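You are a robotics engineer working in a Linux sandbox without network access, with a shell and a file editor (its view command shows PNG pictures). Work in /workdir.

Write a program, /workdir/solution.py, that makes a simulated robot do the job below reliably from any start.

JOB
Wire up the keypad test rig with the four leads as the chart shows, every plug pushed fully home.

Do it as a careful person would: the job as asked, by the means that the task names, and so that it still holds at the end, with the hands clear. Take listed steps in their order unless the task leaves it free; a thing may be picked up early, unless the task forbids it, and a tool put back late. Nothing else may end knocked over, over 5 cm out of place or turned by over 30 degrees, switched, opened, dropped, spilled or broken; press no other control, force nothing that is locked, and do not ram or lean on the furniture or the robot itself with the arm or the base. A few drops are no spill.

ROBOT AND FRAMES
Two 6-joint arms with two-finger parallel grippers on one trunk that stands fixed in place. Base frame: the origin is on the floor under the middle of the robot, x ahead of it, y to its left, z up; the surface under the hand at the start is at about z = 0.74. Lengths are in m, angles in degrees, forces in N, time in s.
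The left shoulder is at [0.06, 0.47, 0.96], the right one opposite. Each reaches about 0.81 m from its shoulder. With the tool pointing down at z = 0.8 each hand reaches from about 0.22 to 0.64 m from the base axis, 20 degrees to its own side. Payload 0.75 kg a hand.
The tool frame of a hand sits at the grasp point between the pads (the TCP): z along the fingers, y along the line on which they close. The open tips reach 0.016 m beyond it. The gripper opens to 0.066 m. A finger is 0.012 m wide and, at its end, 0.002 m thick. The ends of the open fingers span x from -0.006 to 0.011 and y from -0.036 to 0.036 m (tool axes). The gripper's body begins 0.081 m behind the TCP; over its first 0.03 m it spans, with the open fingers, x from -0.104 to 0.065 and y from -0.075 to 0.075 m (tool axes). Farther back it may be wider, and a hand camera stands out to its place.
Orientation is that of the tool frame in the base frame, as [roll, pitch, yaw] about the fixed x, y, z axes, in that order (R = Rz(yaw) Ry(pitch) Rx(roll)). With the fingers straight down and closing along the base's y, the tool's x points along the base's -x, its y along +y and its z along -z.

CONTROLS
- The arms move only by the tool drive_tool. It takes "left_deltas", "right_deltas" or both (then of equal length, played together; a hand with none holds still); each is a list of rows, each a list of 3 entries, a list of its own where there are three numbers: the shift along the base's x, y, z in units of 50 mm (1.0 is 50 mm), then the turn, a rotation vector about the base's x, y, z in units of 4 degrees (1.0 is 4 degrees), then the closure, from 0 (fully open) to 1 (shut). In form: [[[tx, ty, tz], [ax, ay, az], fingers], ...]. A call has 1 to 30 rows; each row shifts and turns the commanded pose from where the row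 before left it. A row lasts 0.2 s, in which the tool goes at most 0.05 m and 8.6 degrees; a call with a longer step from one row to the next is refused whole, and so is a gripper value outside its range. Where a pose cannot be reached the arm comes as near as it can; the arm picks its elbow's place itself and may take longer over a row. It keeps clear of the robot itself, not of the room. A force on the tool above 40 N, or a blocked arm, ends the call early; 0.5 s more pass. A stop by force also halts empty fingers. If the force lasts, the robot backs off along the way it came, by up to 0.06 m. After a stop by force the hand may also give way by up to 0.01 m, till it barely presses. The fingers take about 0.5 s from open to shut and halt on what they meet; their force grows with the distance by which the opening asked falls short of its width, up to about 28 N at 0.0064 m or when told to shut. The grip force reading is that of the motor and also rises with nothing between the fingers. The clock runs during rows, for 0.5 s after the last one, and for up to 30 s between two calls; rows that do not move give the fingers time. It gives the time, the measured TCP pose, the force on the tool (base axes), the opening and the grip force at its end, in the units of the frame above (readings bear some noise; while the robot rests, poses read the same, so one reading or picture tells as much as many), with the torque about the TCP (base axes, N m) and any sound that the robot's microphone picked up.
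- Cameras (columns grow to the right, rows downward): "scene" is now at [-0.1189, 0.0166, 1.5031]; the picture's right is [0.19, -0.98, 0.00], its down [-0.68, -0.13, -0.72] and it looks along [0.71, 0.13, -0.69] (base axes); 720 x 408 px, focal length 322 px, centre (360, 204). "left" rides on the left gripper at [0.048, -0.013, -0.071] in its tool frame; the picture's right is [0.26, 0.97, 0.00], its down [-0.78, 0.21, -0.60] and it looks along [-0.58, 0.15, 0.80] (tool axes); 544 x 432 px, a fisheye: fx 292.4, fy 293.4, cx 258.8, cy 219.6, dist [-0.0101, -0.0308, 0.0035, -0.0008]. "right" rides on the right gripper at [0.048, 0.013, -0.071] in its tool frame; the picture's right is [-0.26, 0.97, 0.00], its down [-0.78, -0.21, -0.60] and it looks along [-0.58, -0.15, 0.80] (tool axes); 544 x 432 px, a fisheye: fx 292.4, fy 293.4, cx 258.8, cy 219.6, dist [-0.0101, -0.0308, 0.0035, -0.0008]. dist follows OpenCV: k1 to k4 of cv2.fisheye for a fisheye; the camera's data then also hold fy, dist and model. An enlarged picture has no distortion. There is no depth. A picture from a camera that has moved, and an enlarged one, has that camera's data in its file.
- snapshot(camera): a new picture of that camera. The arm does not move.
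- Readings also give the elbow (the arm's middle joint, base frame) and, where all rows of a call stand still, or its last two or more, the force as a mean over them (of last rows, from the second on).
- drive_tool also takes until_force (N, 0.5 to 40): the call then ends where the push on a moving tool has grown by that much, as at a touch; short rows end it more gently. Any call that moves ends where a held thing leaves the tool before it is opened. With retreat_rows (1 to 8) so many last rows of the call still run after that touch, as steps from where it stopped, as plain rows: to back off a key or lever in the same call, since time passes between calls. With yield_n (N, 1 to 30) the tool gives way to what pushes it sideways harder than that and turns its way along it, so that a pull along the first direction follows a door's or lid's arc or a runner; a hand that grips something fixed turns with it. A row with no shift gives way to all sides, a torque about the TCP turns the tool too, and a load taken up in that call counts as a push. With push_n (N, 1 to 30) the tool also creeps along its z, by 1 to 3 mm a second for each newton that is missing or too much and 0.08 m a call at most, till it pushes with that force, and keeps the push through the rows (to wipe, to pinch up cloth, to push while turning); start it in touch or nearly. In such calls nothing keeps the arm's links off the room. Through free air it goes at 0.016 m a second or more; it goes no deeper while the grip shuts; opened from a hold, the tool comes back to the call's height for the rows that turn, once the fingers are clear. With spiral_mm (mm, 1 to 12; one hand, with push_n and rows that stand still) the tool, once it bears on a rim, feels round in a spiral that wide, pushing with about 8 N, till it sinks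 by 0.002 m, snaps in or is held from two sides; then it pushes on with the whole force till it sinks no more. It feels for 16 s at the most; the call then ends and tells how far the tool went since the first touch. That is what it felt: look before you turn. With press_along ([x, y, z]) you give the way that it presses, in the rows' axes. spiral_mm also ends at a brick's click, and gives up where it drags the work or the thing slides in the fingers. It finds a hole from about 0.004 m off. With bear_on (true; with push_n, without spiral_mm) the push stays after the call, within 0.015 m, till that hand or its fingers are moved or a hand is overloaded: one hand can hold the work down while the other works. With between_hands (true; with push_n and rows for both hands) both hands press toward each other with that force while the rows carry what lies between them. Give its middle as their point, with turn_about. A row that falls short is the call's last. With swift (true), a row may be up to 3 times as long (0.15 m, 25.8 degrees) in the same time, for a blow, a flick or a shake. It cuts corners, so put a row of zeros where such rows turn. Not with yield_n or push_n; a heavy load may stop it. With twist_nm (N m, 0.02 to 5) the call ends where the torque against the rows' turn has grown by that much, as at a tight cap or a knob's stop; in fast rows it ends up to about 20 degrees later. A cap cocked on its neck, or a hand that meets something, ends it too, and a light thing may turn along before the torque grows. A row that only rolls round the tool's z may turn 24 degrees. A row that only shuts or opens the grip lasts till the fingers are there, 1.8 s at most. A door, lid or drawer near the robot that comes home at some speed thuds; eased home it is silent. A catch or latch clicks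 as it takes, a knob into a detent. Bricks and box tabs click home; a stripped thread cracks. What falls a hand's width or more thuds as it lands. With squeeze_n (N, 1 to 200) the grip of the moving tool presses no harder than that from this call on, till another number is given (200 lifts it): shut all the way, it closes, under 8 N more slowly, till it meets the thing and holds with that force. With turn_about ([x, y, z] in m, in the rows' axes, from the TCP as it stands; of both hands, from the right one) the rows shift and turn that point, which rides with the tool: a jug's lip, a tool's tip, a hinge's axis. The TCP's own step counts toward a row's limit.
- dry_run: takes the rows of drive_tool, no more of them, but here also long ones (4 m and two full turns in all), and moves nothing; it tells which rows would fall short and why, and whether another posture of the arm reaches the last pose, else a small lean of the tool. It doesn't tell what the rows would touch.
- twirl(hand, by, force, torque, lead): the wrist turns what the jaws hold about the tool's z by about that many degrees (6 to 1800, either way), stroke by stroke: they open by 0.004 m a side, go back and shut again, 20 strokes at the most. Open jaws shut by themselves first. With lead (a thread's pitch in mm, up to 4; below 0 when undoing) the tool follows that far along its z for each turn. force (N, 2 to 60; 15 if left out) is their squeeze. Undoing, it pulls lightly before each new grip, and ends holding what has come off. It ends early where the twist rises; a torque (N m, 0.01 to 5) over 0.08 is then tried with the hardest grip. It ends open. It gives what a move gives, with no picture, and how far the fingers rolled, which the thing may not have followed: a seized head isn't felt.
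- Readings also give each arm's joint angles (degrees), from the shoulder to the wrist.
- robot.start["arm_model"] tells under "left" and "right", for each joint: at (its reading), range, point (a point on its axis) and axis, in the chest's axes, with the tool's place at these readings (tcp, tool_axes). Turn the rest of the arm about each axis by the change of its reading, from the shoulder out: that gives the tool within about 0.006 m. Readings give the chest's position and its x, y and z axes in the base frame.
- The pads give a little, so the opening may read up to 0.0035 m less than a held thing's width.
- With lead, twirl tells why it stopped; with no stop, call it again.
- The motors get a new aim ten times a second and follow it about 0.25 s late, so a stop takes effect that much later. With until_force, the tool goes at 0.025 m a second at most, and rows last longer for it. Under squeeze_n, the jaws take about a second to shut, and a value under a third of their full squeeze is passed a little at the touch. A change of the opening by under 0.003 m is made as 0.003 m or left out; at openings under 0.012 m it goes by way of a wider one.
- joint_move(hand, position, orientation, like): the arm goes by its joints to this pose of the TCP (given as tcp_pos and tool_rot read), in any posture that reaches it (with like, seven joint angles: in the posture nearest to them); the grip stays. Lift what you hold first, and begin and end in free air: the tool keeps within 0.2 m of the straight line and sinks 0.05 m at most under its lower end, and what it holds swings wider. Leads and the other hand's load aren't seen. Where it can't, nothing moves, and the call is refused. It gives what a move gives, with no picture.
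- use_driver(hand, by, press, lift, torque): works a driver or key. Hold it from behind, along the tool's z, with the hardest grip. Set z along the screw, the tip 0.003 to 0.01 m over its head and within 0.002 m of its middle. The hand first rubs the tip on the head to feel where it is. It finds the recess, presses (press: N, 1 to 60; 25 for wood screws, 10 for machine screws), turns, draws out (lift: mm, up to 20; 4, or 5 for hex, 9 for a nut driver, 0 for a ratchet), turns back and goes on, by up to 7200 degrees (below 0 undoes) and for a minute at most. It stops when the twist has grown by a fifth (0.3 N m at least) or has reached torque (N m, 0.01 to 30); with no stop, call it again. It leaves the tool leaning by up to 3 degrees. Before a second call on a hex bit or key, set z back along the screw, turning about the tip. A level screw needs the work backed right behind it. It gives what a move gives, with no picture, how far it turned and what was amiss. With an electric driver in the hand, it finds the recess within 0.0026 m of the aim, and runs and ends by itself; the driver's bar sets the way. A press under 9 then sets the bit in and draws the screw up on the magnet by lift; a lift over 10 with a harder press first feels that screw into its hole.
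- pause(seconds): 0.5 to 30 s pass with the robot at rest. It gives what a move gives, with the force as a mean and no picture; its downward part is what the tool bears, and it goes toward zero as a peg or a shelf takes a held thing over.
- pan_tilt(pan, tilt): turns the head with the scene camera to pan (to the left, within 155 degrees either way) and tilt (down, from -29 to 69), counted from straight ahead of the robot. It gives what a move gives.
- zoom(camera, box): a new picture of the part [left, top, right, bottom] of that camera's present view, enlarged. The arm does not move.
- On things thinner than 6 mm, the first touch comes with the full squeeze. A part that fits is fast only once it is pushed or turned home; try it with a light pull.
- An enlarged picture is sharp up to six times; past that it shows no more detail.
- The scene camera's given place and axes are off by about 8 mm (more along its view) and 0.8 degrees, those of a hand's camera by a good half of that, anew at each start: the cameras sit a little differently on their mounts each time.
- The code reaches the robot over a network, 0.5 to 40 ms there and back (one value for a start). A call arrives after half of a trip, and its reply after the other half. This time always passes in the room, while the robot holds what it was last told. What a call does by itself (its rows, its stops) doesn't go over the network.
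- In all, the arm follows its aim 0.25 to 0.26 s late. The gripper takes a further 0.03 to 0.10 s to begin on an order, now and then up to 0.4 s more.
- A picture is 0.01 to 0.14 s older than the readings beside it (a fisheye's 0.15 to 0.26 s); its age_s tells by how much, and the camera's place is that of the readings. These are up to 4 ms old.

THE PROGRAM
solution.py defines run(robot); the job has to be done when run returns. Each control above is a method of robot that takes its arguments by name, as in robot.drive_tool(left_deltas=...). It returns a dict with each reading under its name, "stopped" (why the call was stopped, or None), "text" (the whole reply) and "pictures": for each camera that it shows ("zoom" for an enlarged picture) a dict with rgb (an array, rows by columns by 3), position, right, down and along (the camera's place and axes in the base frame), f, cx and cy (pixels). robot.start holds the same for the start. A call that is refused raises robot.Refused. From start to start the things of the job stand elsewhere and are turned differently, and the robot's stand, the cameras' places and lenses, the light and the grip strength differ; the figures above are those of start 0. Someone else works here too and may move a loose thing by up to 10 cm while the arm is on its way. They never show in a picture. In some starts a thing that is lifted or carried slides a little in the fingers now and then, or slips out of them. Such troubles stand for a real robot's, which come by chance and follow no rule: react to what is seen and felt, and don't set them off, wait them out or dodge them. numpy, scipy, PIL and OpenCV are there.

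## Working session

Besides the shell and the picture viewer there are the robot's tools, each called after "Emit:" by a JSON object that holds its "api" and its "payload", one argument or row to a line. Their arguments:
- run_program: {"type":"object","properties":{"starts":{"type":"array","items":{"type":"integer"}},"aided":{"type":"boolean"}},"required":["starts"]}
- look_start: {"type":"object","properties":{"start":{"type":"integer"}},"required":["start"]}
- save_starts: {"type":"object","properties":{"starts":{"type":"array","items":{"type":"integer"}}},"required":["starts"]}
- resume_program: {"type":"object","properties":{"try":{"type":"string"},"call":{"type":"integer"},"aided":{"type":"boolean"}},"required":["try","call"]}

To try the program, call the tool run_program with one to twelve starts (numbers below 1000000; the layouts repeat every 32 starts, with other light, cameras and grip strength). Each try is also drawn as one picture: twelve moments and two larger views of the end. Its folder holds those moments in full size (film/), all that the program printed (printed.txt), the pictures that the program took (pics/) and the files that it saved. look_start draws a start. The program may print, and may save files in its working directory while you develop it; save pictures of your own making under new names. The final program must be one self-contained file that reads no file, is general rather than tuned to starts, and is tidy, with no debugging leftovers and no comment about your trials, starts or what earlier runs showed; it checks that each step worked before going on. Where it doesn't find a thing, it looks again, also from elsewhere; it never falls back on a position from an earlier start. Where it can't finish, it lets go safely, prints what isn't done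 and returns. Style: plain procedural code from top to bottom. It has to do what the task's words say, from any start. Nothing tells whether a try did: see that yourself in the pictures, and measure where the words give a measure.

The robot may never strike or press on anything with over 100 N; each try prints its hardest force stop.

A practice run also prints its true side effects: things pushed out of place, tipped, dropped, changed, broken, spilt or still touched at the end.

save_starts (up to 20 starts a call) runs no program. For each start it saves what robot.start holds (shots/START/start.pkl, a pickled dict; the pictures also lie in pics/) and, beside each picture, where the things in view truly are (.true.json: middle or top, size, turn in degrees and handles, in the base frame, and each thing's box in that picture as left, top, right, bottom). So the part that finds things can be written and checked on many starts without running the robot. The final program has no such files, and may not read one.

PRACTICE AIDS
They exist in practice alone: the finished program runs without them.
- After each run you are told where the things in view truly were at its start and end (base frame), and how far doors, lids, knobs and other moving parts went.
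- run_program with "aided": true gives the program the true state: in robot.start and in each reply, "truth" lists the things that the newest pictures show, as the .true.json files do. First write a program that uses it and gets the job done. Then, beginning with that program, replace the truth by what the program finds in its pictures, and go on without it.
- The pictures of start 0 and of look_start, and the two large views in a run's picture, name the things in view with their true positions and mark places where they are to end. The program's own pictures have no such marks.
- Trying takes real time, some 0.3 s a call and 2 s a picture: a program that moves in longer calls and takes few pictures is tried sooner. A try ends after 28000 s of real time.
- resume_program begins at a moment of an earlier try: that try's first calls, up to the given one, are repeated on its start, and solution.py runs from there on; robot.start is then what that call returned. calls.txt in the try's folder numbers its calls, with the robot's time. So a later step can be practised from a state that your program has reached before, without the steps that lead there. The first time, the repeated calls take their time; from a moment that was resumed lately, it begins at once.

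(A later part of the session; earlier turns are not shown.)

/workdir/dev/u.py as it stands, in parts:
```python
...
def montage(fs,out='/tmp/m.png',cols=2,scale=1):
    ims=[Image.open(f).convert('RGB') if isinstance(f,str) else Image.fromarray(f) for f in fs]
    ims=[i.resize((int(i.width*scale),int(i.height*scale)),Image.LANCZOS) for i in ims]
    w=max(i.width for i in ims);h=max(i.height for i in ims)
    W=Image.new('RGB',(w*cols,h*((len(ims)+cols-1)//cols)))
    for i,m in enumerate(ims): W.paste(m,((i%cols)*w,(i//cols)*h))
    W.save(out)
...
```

View /tmp/m.png

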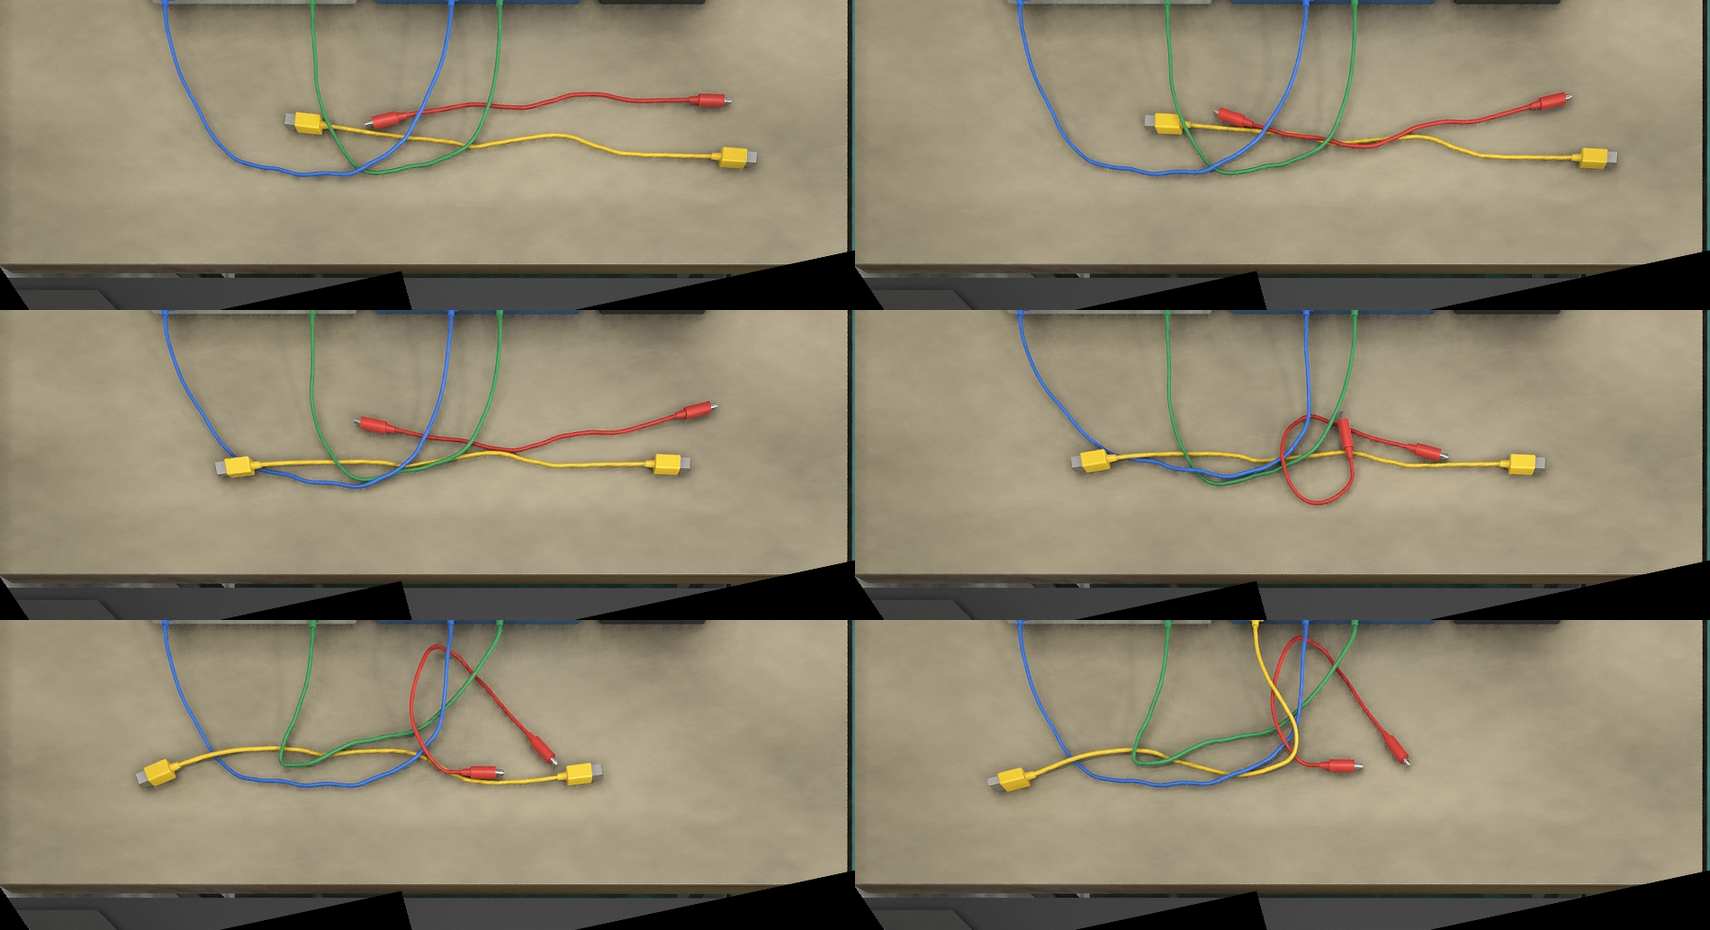

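View /workdir/runs/069_start76/pics/478_zoom.png

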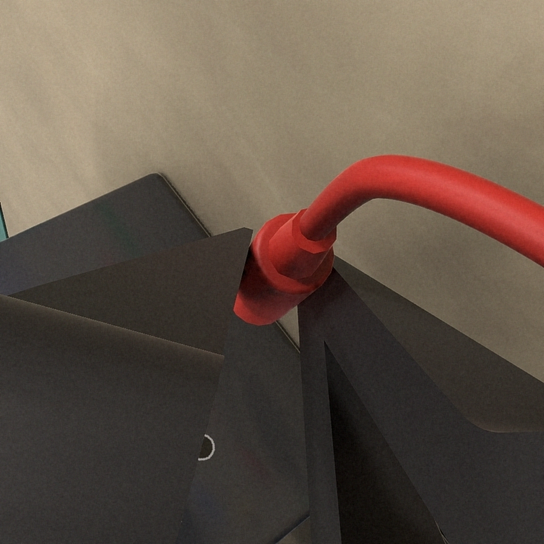

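```bash
cd /workdir/runs/069_start99; grep -a -v "^ *[0-9.]* *[0-9]* *\(push\|at\|touch\|socket\|off\)" log.txt | awk '$1>590 && $1<1080' | cut -c1-200 | head -120
```

```text
 594.1  * pushed COLS True [13.85  0.94 -0.1 ] 5.99 1
 603.9  outs {'TRIG': np.float64(-0.3), 'START': np.float64(-0.0), 'LAMP': np.float64(-0.3), '5 V': np.float64(-0.4), 'C': np.float64(0.8), 'A': np.float64(0.4), 'COLS': np.float64(0.6)}
 603.9 #081 survey call 438
 603.9    options yellow [(array([ -13.31, -109.96]), -80)] 0 [(8.7, 'tug')]
 603.9  * step yellow tug 8.69 [-125.99   80.48] [-20.  22.   0.] 0.03 [-179.4   201.22]
 613.1 #082   cable 25
 614.6 #083   cable 25
 622.9 #084   cable 25
 622.9    aside 3.28 [-100.21   22.28    0.29] [-109.65   80.84  -30.46] [-1.9  3.7  8.3]
 626.6    preload [-110.75   80.84  -30.56] [-1.1  3.1 15.4]
 627.9    cable gap 0.0022 [-111.05   80.94  -30.56] [-6.4  4.1 12.9]
 632.2    carried 0.0022
 649.2  outs {'TRIG': np.float64(0.2), 'START': np.float64(0.0), 'LAMP': np.float64(0.1), '5 V': np.float64(0.6), 'C': np.float64(0.8), 'A': np.float64(0.4), 'COLS': np.float64(0.6)}
 649.2 #085 survey call 464
 649.2    options yellow [(array([-104.74,  -53.83]), -70)] 0 [(12.0, 'connect')]
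 654.7 #086 hand survey call 466
 663.3 #087 hand survey call 469
 663.3    options yellow [(array([-89.32, -39.91]), -70)] 0 []
 668.3 #088 hand survey call 471
 668.3  * step yellow connect 11.99 [-104.74  -53.83] [ 0. 26. -8.] ROWS None
 675.5 #089 plug yellow 0.26 roll -45
 675.5  * FAILED
 683.8  outs {'TRIG': np.float64(-0.0), 'START': np.float64(-0.1), 'LAMP': np.float64(0.1), '5 V': np.float64(0.7), 'C': np.float64(0.9), 'A': np.float64(0.5), 'COLS': np.float64(0.5)}
 683.8 #090 survey call 480
 683.8    options yellow [(array([-104.72,  -53.78]), -70)] 0 [(16.0, 'connect')]
 689.3 #091 hand survey call 482
 697.7 #092 hand survey call 485
 697.7    options yellow [(array([-89.44, -39.71]), -70)] 0 []
 702.7 #093 hand survey call 487
 702.7  * step yellow connect 18.99 [-104.72  -53.78] [ 0. 26. -8.] ROWS None
 709.9 #094 plug yellow 0.24 roll -45
 709.9  * FAILED
 718.2  outs {'TRIG': np.float64(0.1), 'START': np.float64(-0.0), 'LAMP': np.float64(0.1), '5 V': np.float64(0.7), 'C': np.float64(0.8), 'A': np.float64(0.5), 'COLS': np.float64(0.6)}
 718.2 #095 survey call 496
 718.2    options yellow [(array([-104.7 ,  -53.79]), -70)] 0 [(20.0, 'connect')]
 723.7 #096 hand survey call 498
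 732.1 #097 hand survey call 501
 732.1    options yellow [(array([-89.91, -40.46]), -70)] 0 []
 737.0 #098 hand survey call 503
 737.0  * step yellow connect 25.99 [-104.7   -53.79] [ 0. 26. -8.] ROWS None
 744.2 #099 plug yellow 0.32 roll -45
 744.2  * FAILED
 752.4  outs {'TRIG': np.float64(0.1), 'START': np.float64(0.1), 'LAMP': np.float64(0.1), '5 V': np.float64(0.6), 'C': np.float64(0.8), 'A': np.float64(0.5), 'COLS': np.float64(0.6)}
 752.4 #100 survey call 512
 752.4    options yellow [(array([-104.73,  -53.78]), -70)] 0 [(24.0, 'connect')]
 757.9 #101 hand survey call 514
 766.2 #102 hand survey call 517
 766.2    options yellow [(array([-89.69, -40.22]), -71)] 0 []
 771.2 #103 hand survey call 519
 771.2  * step yellow connect 32.99 [-104.73  -53.78] [ 0. 26. -8.] ROWS None
 778.5 #104 plug yellow 0.27 roll -45
 778.5  * FAILED
 786.8  outs {'TRIG': np.float64(0.1), 'START': np.float64(-0.0), 'LAMP': np.float64(0.1), '5 V': np.float64(0.7), 'C': np.float64(0.8), 'A': np.float64(0.5), 'COLS': np.float64(0.6)}
 786.8 #105 survey call 528
 786.8    options yellow [(array([-104.71,  -53.84]), -70)] 0 [(28.0, 'connect')]
 792.3 #106 hand survey call 530
 800.8 #107 hand survey call 533
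 800.8    options yellow [(array([-89.08, -41.45]), -70)] 0 []
 805.7 #108 hand survey call 535
 805.7  * step yellow connect 39.99 [-104.71  -53.84] [ 0. 26. -8.] ROWS None
 813.0 #109 plug yellow 0.47 roll -45
 814.9 #110 plug yellow 0.68 roll -45
 817.0 #111 plug yellow 0.72 roll -45
 825.4    down [ 0.1  -1.05 -2.89] mm [176.93  -0.05  -0.17] deg [-70.37  20.82  -8.17] [-2.2  4.2  4.2]
 826.7    shut 0.0149 [-1.5  1.9  5.3]
 829.0 #112 plug yellow 0.66 roll 0
 829.0    held [ 3.09  0.17 -2.45] mm [-1.01 -2.25  0.23] deg
 829.0 #113 plug yellow 0.63 roll 0
 829.0    held [ 3.52  0.21 -2.62] mm [-1.47 -2.99  0.2 ] deg
 831.0  STOP stopped in row 7 (left hand): the force on the tool passed its limit at 40 N (the readings
 836.8 #114 plug yellow 0.00 roll 0
 836.8    held [ 3.52  0.21 -2.62] mm [-1.47 -2.99  0.2 ] deg
 836.8 #115 plug yellow 0.20 roll 0
 836.8    held [ 1.19 -2.2  -7.42] mm [-0.89 -2.47 -0.03] deg
 836.8 #116 plug yellow 0.64 roll 0
 836.8    held [ 14.77  -0.3  -16.85] mm [-0.01  4.   -2.52] deg
 838.9  * FAILED
 852.6  outs {'TRIG': np.float64(0.0), 'START': np.float64(0.6), 'LAMP': None, '5 V': None, 'C': np.float64(0.8), 'A': np.float64(0.5), 'COLS': np.float64(0.7)}
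 852.6 #117 survey call 568
 852.6    options red [(array([-88.34, -44.23]), -94), (array([-34.39, -63.19]), -119)] 0 [(-2.6, 'tug'), (10.7, 'tug')]
 852.6    options yellow [(array([-105.52,   66.73]), -7)] 0 [(12.0, 'connect'), (6.8, 'tug')]
 852.6  * step red tug -2.60 [-90.98  33.06] [ 0. 22.  0.] 0.02 [-160.38  -78.7 ]
 860.9 #118   cable 25
 862.2 #119   cable 25
 868.7 #120   cable 25
 868.7    aside 2.86 [-61.37  22.61  -0.24] [-82.51  36.41 -26.61] [-7.5  6.9 13.7]
 872.4    preload [-79.81  37.61 -26.81] [-3.   4.3 15.5]
 873.7    cable gap 0.0040 [-77.41  39.11 -26.91] [ 0.7  4.1 12.3]
 878.1    carried 0.0034
 889.6  outs {'TRIG': np.float64(0.3), 'START': np.float64(0.7), 'LAMP': None, '5 V': None, 'C': np.float64(0.8), 'A': np.float64(0.5), 'COLS': np.float64(0.8)}
 889.6 #121 survey call 591
 889.6    options red [(array([-157.5, -133.6]), -69), (array([ -98.92, -147.68]), -11)] 0 [(10.8, 'connect'), (6.6, 'tug'), (5.0, 'connect')]
 889.6    options yellow [(array([-184.36,  -29.42]), -90)] 0 [(12.0, 'connect'), (7.7, 'tug')]
 889.6  * step red connect 4.99 [ -98.92 -147.68] [ 0. 26.  0.] 5 V [-119.24 -143.57]
 897.0 #122 plug red 1.00 roll 0
 898.4 #123 plug red 1.00 roll 0
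 899.6 #124 plug red 1.00 roll 0
 907.5    down [0.03 0.24 0.16] mm [-1.62 -0.16  0.13] deg [-13.27  25.68   0.11] [-3.9  7.  10. ]
 908.8    shut 0.0105 [-4.2  9.2  6.8]
 911.1 #125 plug red 1.00 roll 0
 911.1    held [-0.49 -0.13  0.12] mm [ 0.01 -0.76 -0.77] deg
 913.8    pull 42.44 [16.31 -1.02  5.87] [-13.64  24.5    1.41] [-1.7  2.2 -4.1]
 915.1    pull 17.36 [ 4.31  0.08 -2.43] [-13.67  24.81   0.97] [-4.3  7.3 -1.2]
 921.0 #126 plug red 1.00 roll 0
 921.0    held [-0.53  0.03  0.27] mm [-0.   -0.92 -0.36] deg
 921.0    miss [-36.99  -0.19  -0.17] [ -46.99 -169.28   -0.23] mm [-10.    -0.31   0.28] deg TRUE None
 924.9 #127 plug red 1.00 roll 0
 924.9    held [-0.54  0.06  0.27] mm [-0.   -0.81 -0.22] deg
 924.9    miss [-18.8    0.52  -0.25] [ -28.8  -168.54   -0.26] mm [-9.92 -0.04  0.05] deg TRUE None
 928.3 #128 plug red 1.00 roll 0
 928.3    held [-0.93  0.02  0.4 ] mm [-0.01 -0.2  -0.04] deg
 928.3    miss [-10.64  -0.49  -0.12] [ -20.64 -169.57   -0.02] mm [-9.92  0.59  0.22] deg TRUE None
 928.3    lined call 620
 942.0  * pushed 5 V True [11.01  0.61 -0.77] 11.05 0
 952.6  outs {'TRIG': np.float64(0.2), 'START': np.float64(0.5), 'LAMP': None, '5 V': np.float64(-0.4), 'C': np.float64(0.9), 'A': np.float64(0.5), 'COLS': np.float64(0.8)}
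 952.6 #129 survey call 646
 952.6    options red [(array([-153.66, -182.35]), -90)] 0 [(0.0, 'connect')]
 952.6    options yellow [(array([-183.94,  -29.66]), -90)] 0 [(1.0, 'connect')]
 952.6  * step red connect -0.01 [-153.66 -182.35] [ 0. 26.  0.] LAMP None
 961.4 #130 plug red 0.97 roll 0
```

```bash
cd /workdir/dev; python -c "
from u import *
import glob
r='../runs/069_start99/'
fs=sorted(glob.glob(r+'m*.png'));print([f[-8:] for f in fs])
montage(fs[:10],'/tmp/m.png',2,0.8)"; cd ../runs/069_start79;  grep -a -v "^ *[0-9.]* *[0-9]* *\(at\|touch\|socket\|off\)" log.txt | awk '$1>60 && $1<530' | cut -c1-170 | head -110
```

```text
['m017.png', 'm021.png', 'm029.png', 'm037.png', 'm045.png', 'm053.png', 'm057.png', 'm065.png', 'm073.png', 'm081.png', 'm085.png', 'm086.png', 'm087.png', 'm088.png', 'm090.png', 'm091.png', 'm092.png', 'm093.png', 'm095.png', 'm096.png', 'm097.png', 'm098.png', 'm100.png', 'm101.png', 'm102.png', 'm103.png', 'm105.png', 'm106.png', 'm107.png', 'm108.png', 'm117.png', 'm121.png', 'm129.png', 'm137.png']
  65.6 #020   cable 25
  65.6    aside -2.44 [ 41.06  22.42 -11.98] [-31.36 114.03 -22.95] [-9.3  6.5  9.4]
  69.7    preload [-31.46 113.73 -24.75] [-5.8  4.3 15.7]
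  71.0    cable gap 0.0022 [-30.06 112.33 -25.15] [-3.9  3.1 12.8]
  73.2  STOP stopped in row 6 (left hand): the held thing left the tool; the commanded pose is now the 
  73.2    carried 0.0000
  85.2 #021 survey call 69
  85.2    options red [(array([ -7.9 , 191.63]), 62), (array([ -30.42, -188.62]), -80)] 0 [(0.4, 'tug'), (13.4, 'tug')]
  85.2    options green [(array([-40.73, 254.84]), 82), (array([-117.26, -240.87]), -98)] 3 [(7.0, 'connect'), (10.7, 'tug')]
  85.2    options yellow [(array([-154.61,  376.91]), 90), (array([-124.86, -124.06]), -84)] 3 [(3.1, 'connect'), (8.8, 'connect')]
  85.2    options blue [(array([-175.56,  448.81]), 89), (array([-192.95, -123.29]), -90)] 0 [(0.0, 'connect'), (5.0, 'connect')]
  85.2  * step red tug 0.37 [-34.83 140.26] [-20.  22. -12.] 0.03 [-161.3   180.41]
  93.2 #022   cable 25
  94.6 #023   cable 25
 101.0 #024   cable 25
 101.0    aside -1.08 [ 42.27  22.03 -11.84] [-35.04 141.15 -23.41] [-9.7  5.7 10.8]
 105.1    preload [-34.64 140.85 -24.81] [-7.3  4.  16.1]
 106.5    cable gap 0.0032 [-35.34 141.65 -26.01] [-8.   4.4 17.5]
 111.0    carried 0.0030
 121.5 #025 survey call 91
 121.5    options red [(array([-103.83,  170.66]), -10), (array([-57.48, -93.17]), -52)] 0 [(0.8, 'connect'), (5.4, 'connect')]
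 121.5    options green [(array([-40.61, 255.08]), 81), (array([-117.17, -241.07]), -98)] 3 [(6.9, 'connect'), (10.8, 'tug')]
 121.5    options yellow [(array([-154.58,  377.4 ]), 90), (array([-124.89, -124.04]), -84)] 3 [(3.2, 'connect'), (8.6, 'connect')]
 121.5    options blue [(array([-175.56,  448.83]), 89), (array([-192.95, -123.31]), -90)] 0 [(0.0, 'connect'), (5.0, 'connect')]
 121.5  * step red connect 0.78 [-103.83  170.66] [ 0. 26.  0.] 5 V [-202.98  317.  ]
 128.5 #026 plug red 0.99 roll 0
 130.0 #027 plug red 1.00 roll 0
 131.3 #028 plug red 1.00 roll 0
 139.4    down [-0.48  0.8   0.3 ] mm [2.   0.03 0.01] deg [-8.22 24.93  0.01] [-1.2  0.1  6.5]
 140.7    shut 0.0106 [-0.1  1.   4.7]
 143.1 #029 plug red 0.99 roll 0
 143.1    held [2.96 0.09 0.02] mm [-0.   -3.26  0.05] deg
 147.7    pull 145.73 [-24.14  81.05   0.86] [-7.84 24.53  0.18] [ 4.5 -5.  -4.5]
 152.3    pull 84.57 [-14.24  47.75   0.36] [-7.88 24.63  0.09] [ 4.5 -4.4 -4.7]
 155.2    pull 49.83 [-8.64 29.05 -1.04] [-7.92 24.62  0.  ] [ 5.1 -3.8 -3. ]
 157.2    pull 30.32 [-4.84 16.35 -0.64] [-7.97 24.63 -0.09] [ 6.5 -4.6 -4. ]
 158.5    pull 17.06 [-3.24  9.55 -1.24] [-7.97 24.63 -0.09] [ 5.6 -4.6 -4.6]
 168.3 #030 plug red 1.00 roll 0
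 168.3    held [1.46 0.07 0.77] mm [-0.02 -1.25  0.51] deg
 168.3    miss [-37.96   2.03   0.27] [ -47.95 -166.76    0.54] mm [-45.32   1.57  -1.35] deg TRUE None
 172.1 #031 plug red 1.00 roll 0
 172.1    held [1.21 0.01 0.88] mm [-0.02 -1.05  0.56] deg
 172.1    miss [-23.66  -4.11   0.63] [ -33.66 -173.06    0.64] mm [-45.14   0.06  -0.37] deg TRUE None
 175.7 #032 plug red 1.00 roll 0
 175.7    held [ 1.5  -0.01  0.79] mm [-0.02 -1.97  0.45] deg
 175.7    miss [-7.27  0.88  0.09] [ -17.27 -168.19   -0.01] mm [-45.18  -0.57   0.29] deg TRUE None
 175.7    lined call 123
 176.5    push [-4.77 -1.1   1.07] 0.00 [-11.8  12.3   4.7] [ -1.17  25.47 -45.22] []
 177.3    push [-1.76 -0.21 -0.46] 0.00 [-13.5  11.9   5.4] [ -1.01  25.42 -45.14] []
 178.0    push [-0.8  -0.63  0.29] -0.12 [-15.7  13.5   6.7] [ -1.12  25.3  -45.16] []
 178.8    push [-0.74 -0.79  0.39] 0.24 [-17.1  15.2   7.5] [ -1.11  25.08 -45.  ] []
 179.5    push [-0.79 -1.23  0.11] 0.81 [-9.1  7.8  5. ] [ -1.27  24.92 -44.92] []
 180.3    push [-0.72 -1.35  0.22] 1.40 [-5.5  2.2  4. ] [ -1.01  24.59 -45.2 ] []
 181.0    push [ 0.42 -1.09  0.32] 1.97 [-6.3  2.4  3. ] [ -1.41  25.08 -45.29] []
 181.8    push [ 0.85 -1.06  0.21] 2.28 [-16.6  14.9   4.4] [ -1.73  25.46 -44.8 ] []
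 182.5    push [ 1.14 -1.24  0.02] 2.76 [-7.1  1.6  3.7] [ -0.91  24.8  -45.36] []
 183.2    push [ 1.32 -1.37  0.  ] 3.28 [-3.9 -0.3  1.9] [ -1.27  24.99 -45.42] []
 184.0    push [ 1.9  -1.01 -0.03] 4.28 [-4.   0.5  0.6] [ -1.76  25.75 -45.14] []
 184.7    push [ 1.86 -1.17 -0.03] 5.28 [-16.6  10.1   3.8] [ -1.68  25.49 -45.2 ] []
 185.5    push [ 2.2  -1.19 -0.05] 6.28 [-4.3 -1.4  0.9] [ -1.63  25.66 -45.27] []
 186.2    push [ 2.9  -1.51  0.08] 7.28 [-14.7   6.3   2.6] [ -1.69  25.7  -45.36] []
 186.9    push [ 3.11 -1.51  0.13] 8.28 [-13.    3.7   3.2] [ -1.78  25.84 -45.33] []
 187.7    push [ 3.31 -1.61  0.03] 9.28 [-20.3   9.9   2.6] [ -1.78  25.84 -45.33] []
 188.6    push [ 3.41 -1.71 -0.17] 10.28 [-16.6   5.4   2.2] [ -2.17  26.12 -45.25] []
 189.4    push [ 3.52 -1.7  -0.12] 11.28 [-13.6   2.3   2.1] [ -2.26  26.25 -45.22] []
 190.1    push [ 3.71 -1.89 -0.09] 12.28 [-6.4 -8.2  0.2] [ -2.36  26.25 -45.52] []
 190.9    push [ 3.91 -2.07 -0.11] 13.28 [-11.8  -2.7   0.4] [ -2.23  26.16 -45.65] []
 191.6    push [ 4.65 -1.96 -0.  ] 14.28 [ -3.  -12.9  -2.1] [ -2.92  26.93 -45.66] []
 192.3    push [ 4.65 -2.14 -0.02] 15.28 [ -6.5 -10.5  -1.6] [ -2.79  26.83 -45.79] []
 193.1    push [ 4.86 -2.13 -0.07] 16.28 [ -5.4 -11.6  -4.2] [ -3.28  27.25 -45.68] []
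 194.2  STOP stopped in row 1 (left hand): the arm was blocked; the commanded pose is now the measured 
 194.2    push [ 4.85 -0.61  0.05] 17.28 [-10.3  12.1   2.9] [ -3.12  27.07 -45.62] ['stops so far: 1']
 194.9    push [ 4.81 -0.79  0.07] 0.00 [-16.1  16.3   6.1] [ -2.78  26.61 -45.63] ['stops so far: 1']
 195.7    push [ 4.9  -1.1   0.02] 0.59 [-8.   8.8  5.3] [ -2.68  26.48 -45.66] ['stops so far: 1']
 196.4    push [ 4.47 -1.79  0.  ] 1.15 [-13.2  11.5   5.5] [ -2.76  26.39 -45.78] ['stops so far: 1']
 197.1    push [ 4.44 -2.06  0.06] 1.82 [-11.5   8.1   5.3] [ -3.09  26.49 -45.95] ['stops so far: 1']
 197.9    push [ 4.51 -2.16 -0.16] 2.41 [-2.2 -0.3  2.7] [ -3.23  26.94 -45.95] ['stops so far: 1']
 198.6    push [ 4.51 -2.17 -0.25] 2.97 [ 1.7 -5.1  0.7] [ -3.16  26.89 -46.17] ['stops so far: 1']
 199.4    push [ 4.58 -2.05 -0.34] 3.54 [ 3.  -5.6 -2.2] [ -3.47  27.52 -45.92] ['stops so far: 1']
 201.7    push [ 4.68 -2.21 -0.68] 5.54 [-2.7 -3.4 -1.8] [ -3.6   27.62 -46.09] ['stops so far: 1']
 204.1    push [ 4.59 -2.34 -0.69] 7.54 [  1.2 -10.8  -3.1] [ -3.7   27.76 -46.36] ['stops so far: 1']
 206.4    push [ 4.64 -2.38 -0.73] 9.54 [-7.  -4.6 -2.8] [ -3.82  28.12 -46.48] ['stops so far: 1']
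 208.8    push [ 4.47 -2.46 -0.73] 11.54 [-6.8 -7.  -4.4] [ -4.53  28.9  -46.47] ['stops so far: 1']
 211.1    push [ 4.37 -2.23 -0.46] 13.54 [  1.5 -16.6  -7.8] [ -4.46  28.85 -46.39] ['stops so far: 1']
 213.4    push [ 4.49 -2.31 -0.17] 15.54 [ -4.5 -14.2  -5.7] [ -4.86  29.28 -46.58] ['stops so far: 1']
 214.7  STOP stopped in row 4 (left hand): the arm was blocked; the commanded pose is now the measured 
 214.7    push [ 4.18 -1.37  0.45] 17.54 [-11.   12.6   4. ] [ -5.08  28.87 -46.36] ['stops so far: 2']
 225.4 #033 plug red 1.00 roll 0
 225.4    held [ 1.15 -0.02  1.47] mm [-0.01 -3.29  0.22] deg
 225.4    miss [-43.32  -2.64   8.78] [ -53.32 -171.81    8.57] mm [-45.53  -1.15   0.8 ] deg TRUE None
 229.6 #034 plug red 1.00 roll 0
 229.6    held [ 0.98 -0.07  1.53] mm [-0.01 -3.3   0.23] deg
 229.6    miss [-19.3    1.36   0.53] [ -29.3  -167.64    0.56] mm [-45.07   0.2   -0.11] deg TRUE None
 233.1 #035 plug red 1.00 roll 0
 233.1    held [ 1.31 -0.07  1.4 ] mm [-0.   -3.84  0.16] deg
 233.1    miss [-9.54 -0.59 -0.6 ] [ -19.54 -169.63   -0.64] mm [-45.07  -0.24   0.12] deg TRUE None
 233.1    lined call 177
 234.1    push [-7.04 -0.14  1.45] 0.00 [-11.6  11.2   4.9] [ -0.54  22.8  -45.04] ['stops so far: 2']
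 235.0    push [-5.04 -0.29  0.  ] 0.00 [-13.   11.8   4.3] [ -0.34  22.66 -45.07] ['stops so far: 2']
 235.8    push [-2.24  1.14 -0.23] 0.11 [-12.8  12.    4.3] [ -0.29  22.62 -44.98] ['stops so far: 2']
 236.5    push [-0.85 -1.46  0.12] 0.05 [-13.2  13.5   5. ] [ -0.98  23.04 -44.88] ['stops so far: 2']
 237.3    push [-0.88 -1.34  0.1 ] 0.30 [-15.   14.6   5.8] [ -0.74  22.73 -44.84] ['stops so far: 2']
 238.0    push [-0.7  -1.33  0.23] 0.88 [-1.9  0.1  3.1] [ -0.51  22.49 -45.  ] ['stops so far: 2']
 238.8    push [-0.01 -0.86  0.21] 1.41 [ 0.7 -2.9  2.6] [ -0.47  22.4  -45.11] ['stops so far: 2']
 239.5    push [ 0.16 -1.    0.24] 1.82 [-4.8  0.7  3. ] [ -0.73  22.44 -45.2 ] ['stops so far: 2']
 240.2    push [ 0.82 -1.26  0.12] 2.36 [-4.6 -0.7  3. ] [ -0.87  22.82 -45.43] ['stops so far: 2']
 241.0    push [ 0.92 -1.41  0.17] 2.78 [-13.2   8.6   4.1] [ -1.07  22.96 -45.4 ] ['stops so far: 2']
 241.8    push [ 1.03 -1.19  0.1 ] 3.33 [-15.2  12.3   3. ] [ -1.33  23.22 -44.94] ['stops so far: 2']
 242.5    push [ 1.07 -1.43  0.22] 4.33 [-2.  -4.1  1.4] [ -0.79  22.55 -45.48] ['stops so far: 2']
 243.2    push [ 1.43 -1.12  0.24] 5.33 [-5.3 -1.2  0. ] [ -1.3   23.2  -45.24] ['stops so far: 2']
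```

View /tmp/m.png

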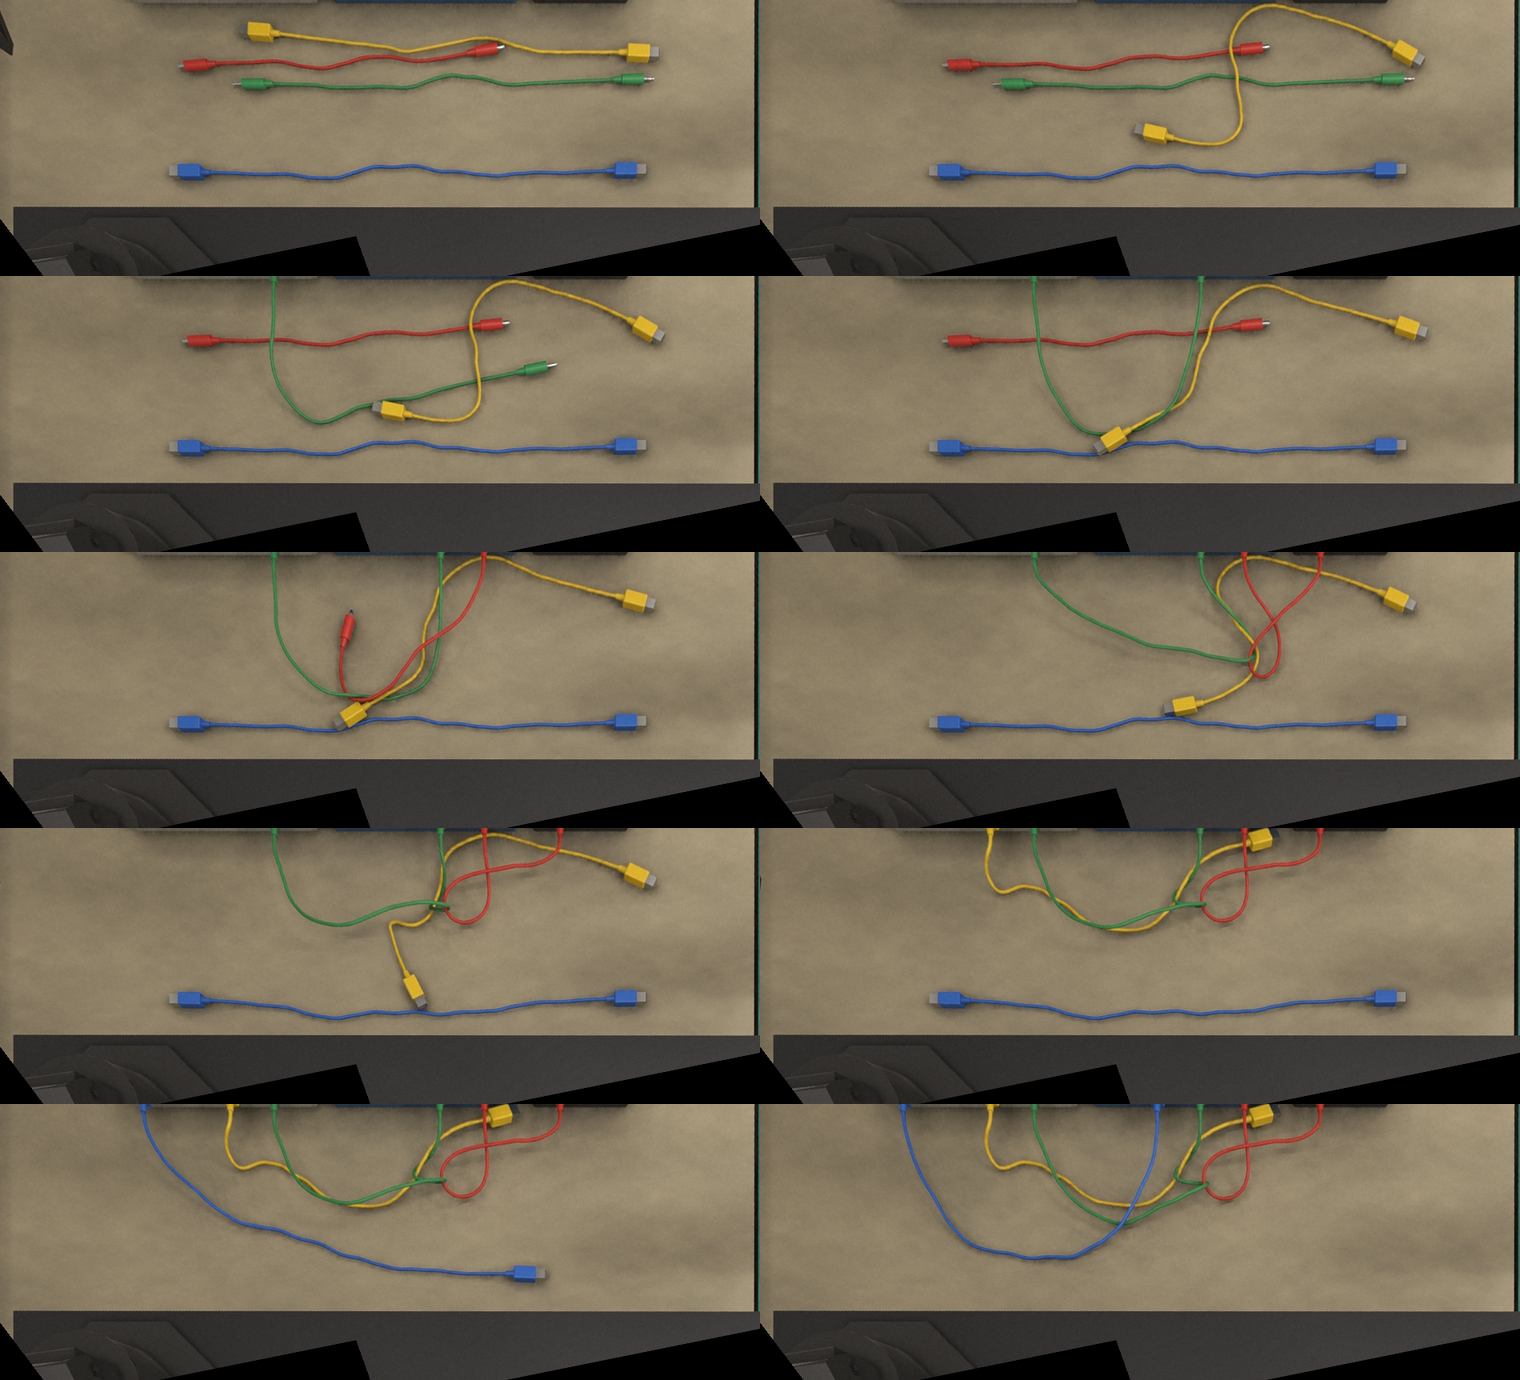

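```bash
cd /workdir/runs; grep -a "options\|\* step" 069_start99/log.txt | head -32 | cut -c1-230; echo; grep -a "options\|\* step" 069_start76/log.txt | head -22 | cut -c1-230; grep -a -v "^ *[0-9.]* *[0-9]* *\(at\|touch\|socket\|off\)" 069_start79/log.txt | awk '$1>395 && $1<440' | cut -c1-150
```

```text
  46.5    options red [(array([-81.83, 300.07]), 94), (array([-59.45, -91.13]), -80)] 0 [(3.1, 'connect'), (19.4, 'connect'), (11.6, 'tug')]
  46.5    options green [(array([-104.43,  228.55]), 90), (array([ -98.93, -275.04]), -90)] 3 [(3.4, 'connect'), (8.7, 'connect')]
  46.5    options yellow [(array([-37.29, 219.01]), 82), (array([ -65.57, -280.8 ]), -90)] 6 [(-1.4, 'tug'), (18.7, 'connect'), (11.1, 'tug')]
  46.5    options blue [(array([-214.71,  306.61]), 90), (array([-212.95, -266.14]), -90)] 0 [(4.0, 'connect'), (9.4, 'connect')]
  46.5  * step yellow tug -1.44 [-45.3  161.57] [-20.  22. -12.] 0.03 [-160.62  -61.21]
  85.9    options red [(array([-80.36, 295.24]), 90), (array([-57.39, -97.24]), -81)] 0 [(3.1, 'connect'), (11.1, 'connect'), (11.0, 'tug')]
  85.9    options green [(array([-104.45,  228.56]), 90), (array([ -98.94, -275.11]), -90)] 0 [(0.4, 'connect'), (5.8, 'connect')]
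  85.9    options yellow [(array([-163.57,   50.42]), 76), (array([ -72.35, -286.56]), -120)] 6 [(7.5, 'connect'), (14.0, 'tug')]
  85.9    options blue [(array([-214.72,  306.62]), 90), (array([-212.95, -266.11]), -90)] 0 [(4.0, 'connect'), (9.4, 'connect')]
  85.9  * step green connect 0.35 [-104.45  228.56] [ 0. 20.  0.] TRIG [-200.    319.11]
 158.5    options red [(array([-80.34, 295.27]), 90), (array([-57.5 , -97.29]), -81)] 3 [(5.3, 'connect'), (13.1, 'connect'), (10.5, 'tug')]
 158.5    options green [(array([-113.06, -153.42]), -80)] 0 [(0.0, 'connect')]
 158.5    options yellow [(array([-165.41,   52.9 ]), 78), (array([ -72.3 , -286.54]), -120)] 3 [(14.1, 'connect'), (6.9, 'tug'), (13.6, 'tug')]
 158.5    options blue [(array([-214.71,  306.6 ]), 90), (array([-212.95, -266.13]), -90)] 0 [(4.0, 'connect'), (9.4, 'connect')]
 158.5  * step green connect -0.01 [-113.06 -153.42] [ 0. 26.  0.] START None
 220.3    options red [(array([-80.37, 295.24]), 90), (array([-58.25, -97.45]), -82)] 0 [(2.3, 'connect'), (10.9, 'tug')]
 220.3    options yellow [(array([-209.98,  100.  ]), 120), (array([ -69.19, -290.61]), -110)] 3 [(14.3, 'connect'), (13.1, 'tug')]
 220.3    options blue [(array([-214.72,  306.62]), 90), (array([-212.94, -266.16]), -90)] 0 [(4.0, 'connect'), (9.4, 'connect')]
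 220.3  * step red connect 2.30 [-80.37 295.24] [-8. 26.  0.] LAMP [-200.94  417.34]
 298.7    options red [(array([-79.48,  92.59]), -13)] 0 [(1.4, 'connect')]
 298.7    options yellow [(array([-209.  ,  100.86]), 120), (array([ -63.52, -276.26]), -103)] 3 [(16.3, 'connect'), (16.3, 'connect'), (13.1, 'tug')]
 298.7    options blue [(array([-214.7 ,  306.61]), 90), (array([-212.94, -266.17]), -90)] 3 [(7.0, 'connect'), (12.4, 'connect')]
 298.7  * step red connect 1.40 [-79.48  92.59] [ 8. 26.  8.] 5 V None
 359.5    options yellow [(array([-194.3 ,   13.16]), 100), (array([ -63.91, -276.53]), -113)] 0 [(8.3, 'connect'), (7.0, 'tug'), (13.6, 'tug')]
 359.5    options blue [(array([-214.69,  306.6 ]), 90), (array([-212.94, -266.17]), -90)] 0 [(4.0, 'connect'), (9.4, 'connect')]
 359.5  * step yellow tug 6.98 [-159.79  -76.79] [-180.   22.    0.] 0.02 [-100.87   58.96]
 395.6    options yellow [(array([-210.39,    6.27]), -150), (array([ -63.83, -276.94]), -112)] 0 [(1.8, 'connect'), (15.6, 'tug')]
 395.6    options blue [(array([-214.75,  306.43]), 90), (array([-212.97, -265.8 ]), -90)] 0 [(4.0, 'connect'), (9.4, 'connect')]
 395.6  * step yellow connect 1.76 [-210.39    6.27] [ 0. 20.  0.] C [-236.62  290.57]
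 489.4    options yellow [(array([ -13.4, -108.9]), -80)] 0 []
 489.4    options blue [(array([-214.69,  306.43]), 90), (array([-212.99, -265.78]), -90)] 0 [(4.0, 'connect'), (9.4, 'connect')]
 489.4  * step blue connect 3.98 [-214.69  306.43] [ 0. 20. 16.] A [-196.73  259.09]

  48.9    options red [(array([-136.23,  115.84]), 101), (array([-111.23, -274.19]), -90)] 0 [(11.5, 'connect'), (5.1, 'tug'), (10.3, 'tug')]
  48.9    options green [(array([-104.57,  210.29]), 95), (array([ -62.1 , -291.13]), -83)] 0 [(1.7, 'connect'), (11.5, 'tug')]
  48.9    options yellow [(array([-134.63,  202.29]), 83), (array([-174.96, -297.91]), -90)] 3 [(3.4, 'connect'), (10.2, 'tug')]
  48.9    options blue [(array([-147.47,  389.6 ]), 80), (array([-240.74, -175.21]), -99)] 0 [(0.0, 'connect'), (5.0, 'connect')]
  48.9  * step green connect 1.74 [-104.57  210.29] [ 0. 26.  0.] TRIG [-221.49  397.21]
 126.9    options red [(array([-136.33,  115.88]), 101), (array([-111.54, -273.88]), -90)] 3 [(14.7, 'connect'), (5.1, 'tug'), (10.6, 'tug')]
 126.9    options green [(array([-85.35, -76.97]), -44)] 0 [(2.9, 'connect')]
 126.9    options yellow [(array([-134.96,  202.31]), 83), (array([-174.95, -297.98]), -90)] 0 [(11.4, 'connect'), (4.8, 'tug'), (10.2, 'tug')]
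 126.9    options blue [(array([-147.49,  389.58]), 80), (array([-240.73, -175.24]), -99)] 0 [(0.0, 'connect'), (5.0, 'connect')]
 126.9  * step green connect 2.93 [-85.35 -76.97] [ 0. 26.  0.] START None
 190.8    options red [(array([-135.92,  116.12]), 100), (array([-111.52, -274.45]), -90)] 0 [(11.5, 'connect'), (5.1, 'tug'), (10.3, 'tug')]
 190.8    options yellow [(array([-133.89,  202.17]), 81), (array([-174.96, -297.97]), -90)] 0 [(3.4, 'connect'), (10.2, 'tug')]
 190.8    options blue [(array([-147.48,  389.58]), 80), (array([-240.73, -175.24]), -99)] 0 [(0.0, 'connect'), (5.0, 'connect')]
 190.8  * step blue connect 0.02 [-147.48  389.58] [ 0. 20.  0.] A [-156.68  378.82]
 248.8    options red [(array([-135.89,  116.1 ]), 100), (array([-111.53, -274.43]), -90)] 0 [(11.5, 'connect'), (5.1, 'tug'), (10.3, 'tug')]
 248.8    options yellow [(array([-134.52,  202.26]), 82), (array([-174.95, -297.97]), -90)] 0 [(2.6, 'connect'), (10.2, 'tug')]
 248.8    options blue [(array([-232.04, -134.27]), -92)] 0 [(0.0, 'connect')]
 248.8  * step blue connect -0.01 [-232.04 -134.27] [ 0. 26.  0.] COLS None
 293.4    options red [(array([-135.76,  116.02]), 100), (array([-111.53, -274.44]), -90)] 0 [(7.5, 'connect'), (5.0, 'tug'), (10.3, 'tug')]
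 293.4    options yellow [(array([-134.1 ,  201.28]), 80), (array([-174.96, -298.25]), -90)] 0 [(4.4, 'connect'), (5.2, 'tug'), (10.2, 'tug')]
 293.4    options blue [(array([-118.3 ,   24.29]), 0)] 0 [(4.5, 'connect'), (5.3, 'tug')]
 293.4  * step blue connect 4.47 [-118.3    24.29] [ 0. 26.  0.] COLS None
 401.6 #042 plug red 1.00 roll 0
 401.6    held [-4.21 -0.02  2.81] mm [-0.03 -7.15  0.36] deg
 401.6    miss [-41.25  -5.26  16.66] [ -51.25 -174.14   16.52] mm [-45.69  -0.74  -0.82] deg TRUE None
 406.0 #043 plug red 1.00 roll 0
 406.0    held [-4.11 -0.08  2.73] mm [-0.01 -7.4   0.23] deg
 406.0    miss [-20.37   0.36  -1.39] [ -30.37 -168.7    -1.43] mm [-45.1   -0.23   0.23] deg TRUE None
 409.7 #044 plug red 1.00 roll 0
 409.7    held [-4.01 -0.12  2.67] mm [ 0.01 -7.68  0.11] deg
 409.7    miss [-9.11  0.22 -0.68] [ -19.11 -168.83   -0.79] mm [-45.07  -0.61   0.14] deg TRUE None
 409.7    lined call 343
 410.6    push [-7.41  1.16 -0.42] 0.00 [-13.4  11.6   4.7] [ -0.42  19.15 -45.12] ['stops so far: 8']
 411.3    push [-4.21  1.54 -0.1 ] 0.18 [-13.4  13.    4.6] [ -0.47  19.18 -45.21] ['stops so far: 8']
 412.0    push [-2.62  0.08  0.72] 0.02 [-13.9  13.2   4.1] [ -0.72  19.3  -45.09] ['stops so far: 8']
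 412.8    push [-1.35  0.23  1.08] 0.23 [-15.5  16.    4.7] [ -0.73  19.16 -45.1 ] ['stops so far: 8']
 413.5    push [-1.16  0.12  1.14] 0.50 [-16.6  14.5   6.2] [ -0.64  19.02 -45.13] ['stops so far: 8']
 414.3    push [-0.47  0.46  1.06] 1.02 [-12.5   9.5   4.6] [ -0.89  19.14 -45.  ] ['stops so far: 8']
 415.0    push [0.17 0.2  0.96] 1.43 [-17.6  16.3   6.4] [ -1.12  19.52 -44.84] ['stops so far: 8']
 415.8    push [0.95 0.37 1.24] 1.84 [-6.3  4.7  4.8] [ -1.08  19.41 -44.95] ['stops so far: 8']
 416.5    push [1.14 0.21 1.06] 2.23 [-19.5  15.9   7.1] [ -0.79  19.13 -45.  ] ['stops so far: 8']
 417.2    push [1.41 0.04 1.14] 2.75 [-18.7  15.5   6.7] [ -0.84  19.03 -45.12] ['stops so far: 8']
 418.0    push [1.51 0.04 1.04] 3.25 [-19.4  17.4   8.3] [ -0.84  19.03 -45.12] ['stops so far: 8']
 418.7    push [1.75 0.15 0.96] 4.25 [-15.4  12.7   6.5] [ -1.23  19.52 -44.83] ['stops so far: 8']
 419.5    push [ 3.18 -0.38  0.78] 5.25 [-23.6  19.6   6.7] [ -1.07  19.54 -44.94] ['stops so far: 8']
 420.2    push [ 3.48 -0.56  0.76] 6.25 [-24.4  18.    7.5] [ -0.92  19.44 -45.06] ['stops so far: 8']
 420.9    push [ 3.57 -0.69  0.54] 7.25 [-26.4  18.5   6.9] [ -0.87  19.33 -45.18] ['stops so far: 8']
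 421.7    push [ 3.88 -0.79  0.38] 8.25 [-13.3   4.7   5.1] [ -0.97  19.47 -45.15] ['stops so far: 8']
 422.4    push [ 3.98 -0.93  0.32] 9.25 [-18.6   8.1   4.4] [ -1.16  19.61 -45.12] ['stops so far: 8']
 423.2    push [ 4.28 -1.48  0.27] 10.25 [-3.  -6.6  2.9] [ -1.16  19.61 -45.53] ['stops so far: 8']
 423.9    push [ 4.42 -1.59  0.02] 11.25 [-7.9 -2.9  2.2] [ -1.49  20.06 -45.55] ['stops so far: 8']
 424.7    push [ 4.44 -1.68 -0.  ] 12.25 [ -1.3 -11.9   0.6] [ -1.68  20.33 -45.5 ] ['stops so far: 8']
 425.4    push [ 4.56 -1.5  -0.39] 13.25 [ -0.7 -15.    0.2] [ -1.82  20.57 -45.76] ['stops so far: 8']
 426.1    push [ 4.59 -1.77 -0.33] 14.25 [ -6.2 -11.8  -1. ] [ -1.87  20.75 -45.84] ['stops so far: 8']
 426.9    push [ 4.47 -1.79 -0.35] 15.25 [  3.4 -22.2  -3.5] [ -2.37  21.03 -45.77] ['stops so far: 8']
 427.6    push [ 4.53 -1.45 -0.27] 16.25 [  4.  -24.1  -5.6] [ -2.37  21.38 -46.32] ['stops so far: 8']
 428.6  STOP stopped in row 1 (left hand): the arm was blocked; the commanded pose is now the measured 
 428.6    push [ 4.23 -0.57  0.45] 17.25 [-10.2   9.    2.5] [ -2.42  21.42 -46.42] ['stops so far: 9']
 429.4    push [ 4.21 -0.69  0.59] 0.00 [-14.4  14.6   4.6] [ -2.37  21.25 -46.34] ['stops so far: 9']
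 430.1    push [ 4.19 -0.76  0.51] 0.56 [-7.6  7.9  2.4] [ -2.62  21.36 -46.22] ['stops so far: 9']
 430.9    push [ 4.29 -0.86  0.51] 1.12 [-15.5  12.9   3.8] [ -2.62  21.36 -46.22] ['stops so far: 9']
 431.6    push [ 4.29 -0.9   0.55] 1.66 [-12.3  11.6   2.2] [ -2.82  21.5  -46.18] ['stops so far: 9']
 432.4    push [ 4.4 -1.   0.4] 2.22 [ 1.  -3.5  3.3] [ -2.82  21.57 -46.38] ['stops so far: 9']
 433.1    push [ 4.39 -1.14  0.4 ] 2.75 [-2.8 -1.3  0.2] [ -2.93  21.58 -46.37] ['stops so far: 9']
 433.8    push [ 4.29 -1.24  0.4 ] 3.31 [-6.1  3.8  0.6] [ -2.93  21.58 -46.37] ['stops so far: 9']
 436.2    push [ 4.31 -1.18  0.18] 5.31 [-9.5  2.9 -0.4] [ -3.21  22.48 -46.41] ['stops so far: 9']
 438.5    push [ 4.   -0.95  0.65] 7.31 [-2.9 -6.6 -3.3] [ -3.38  22.6  -46.69] ['stops so far: 9']
```

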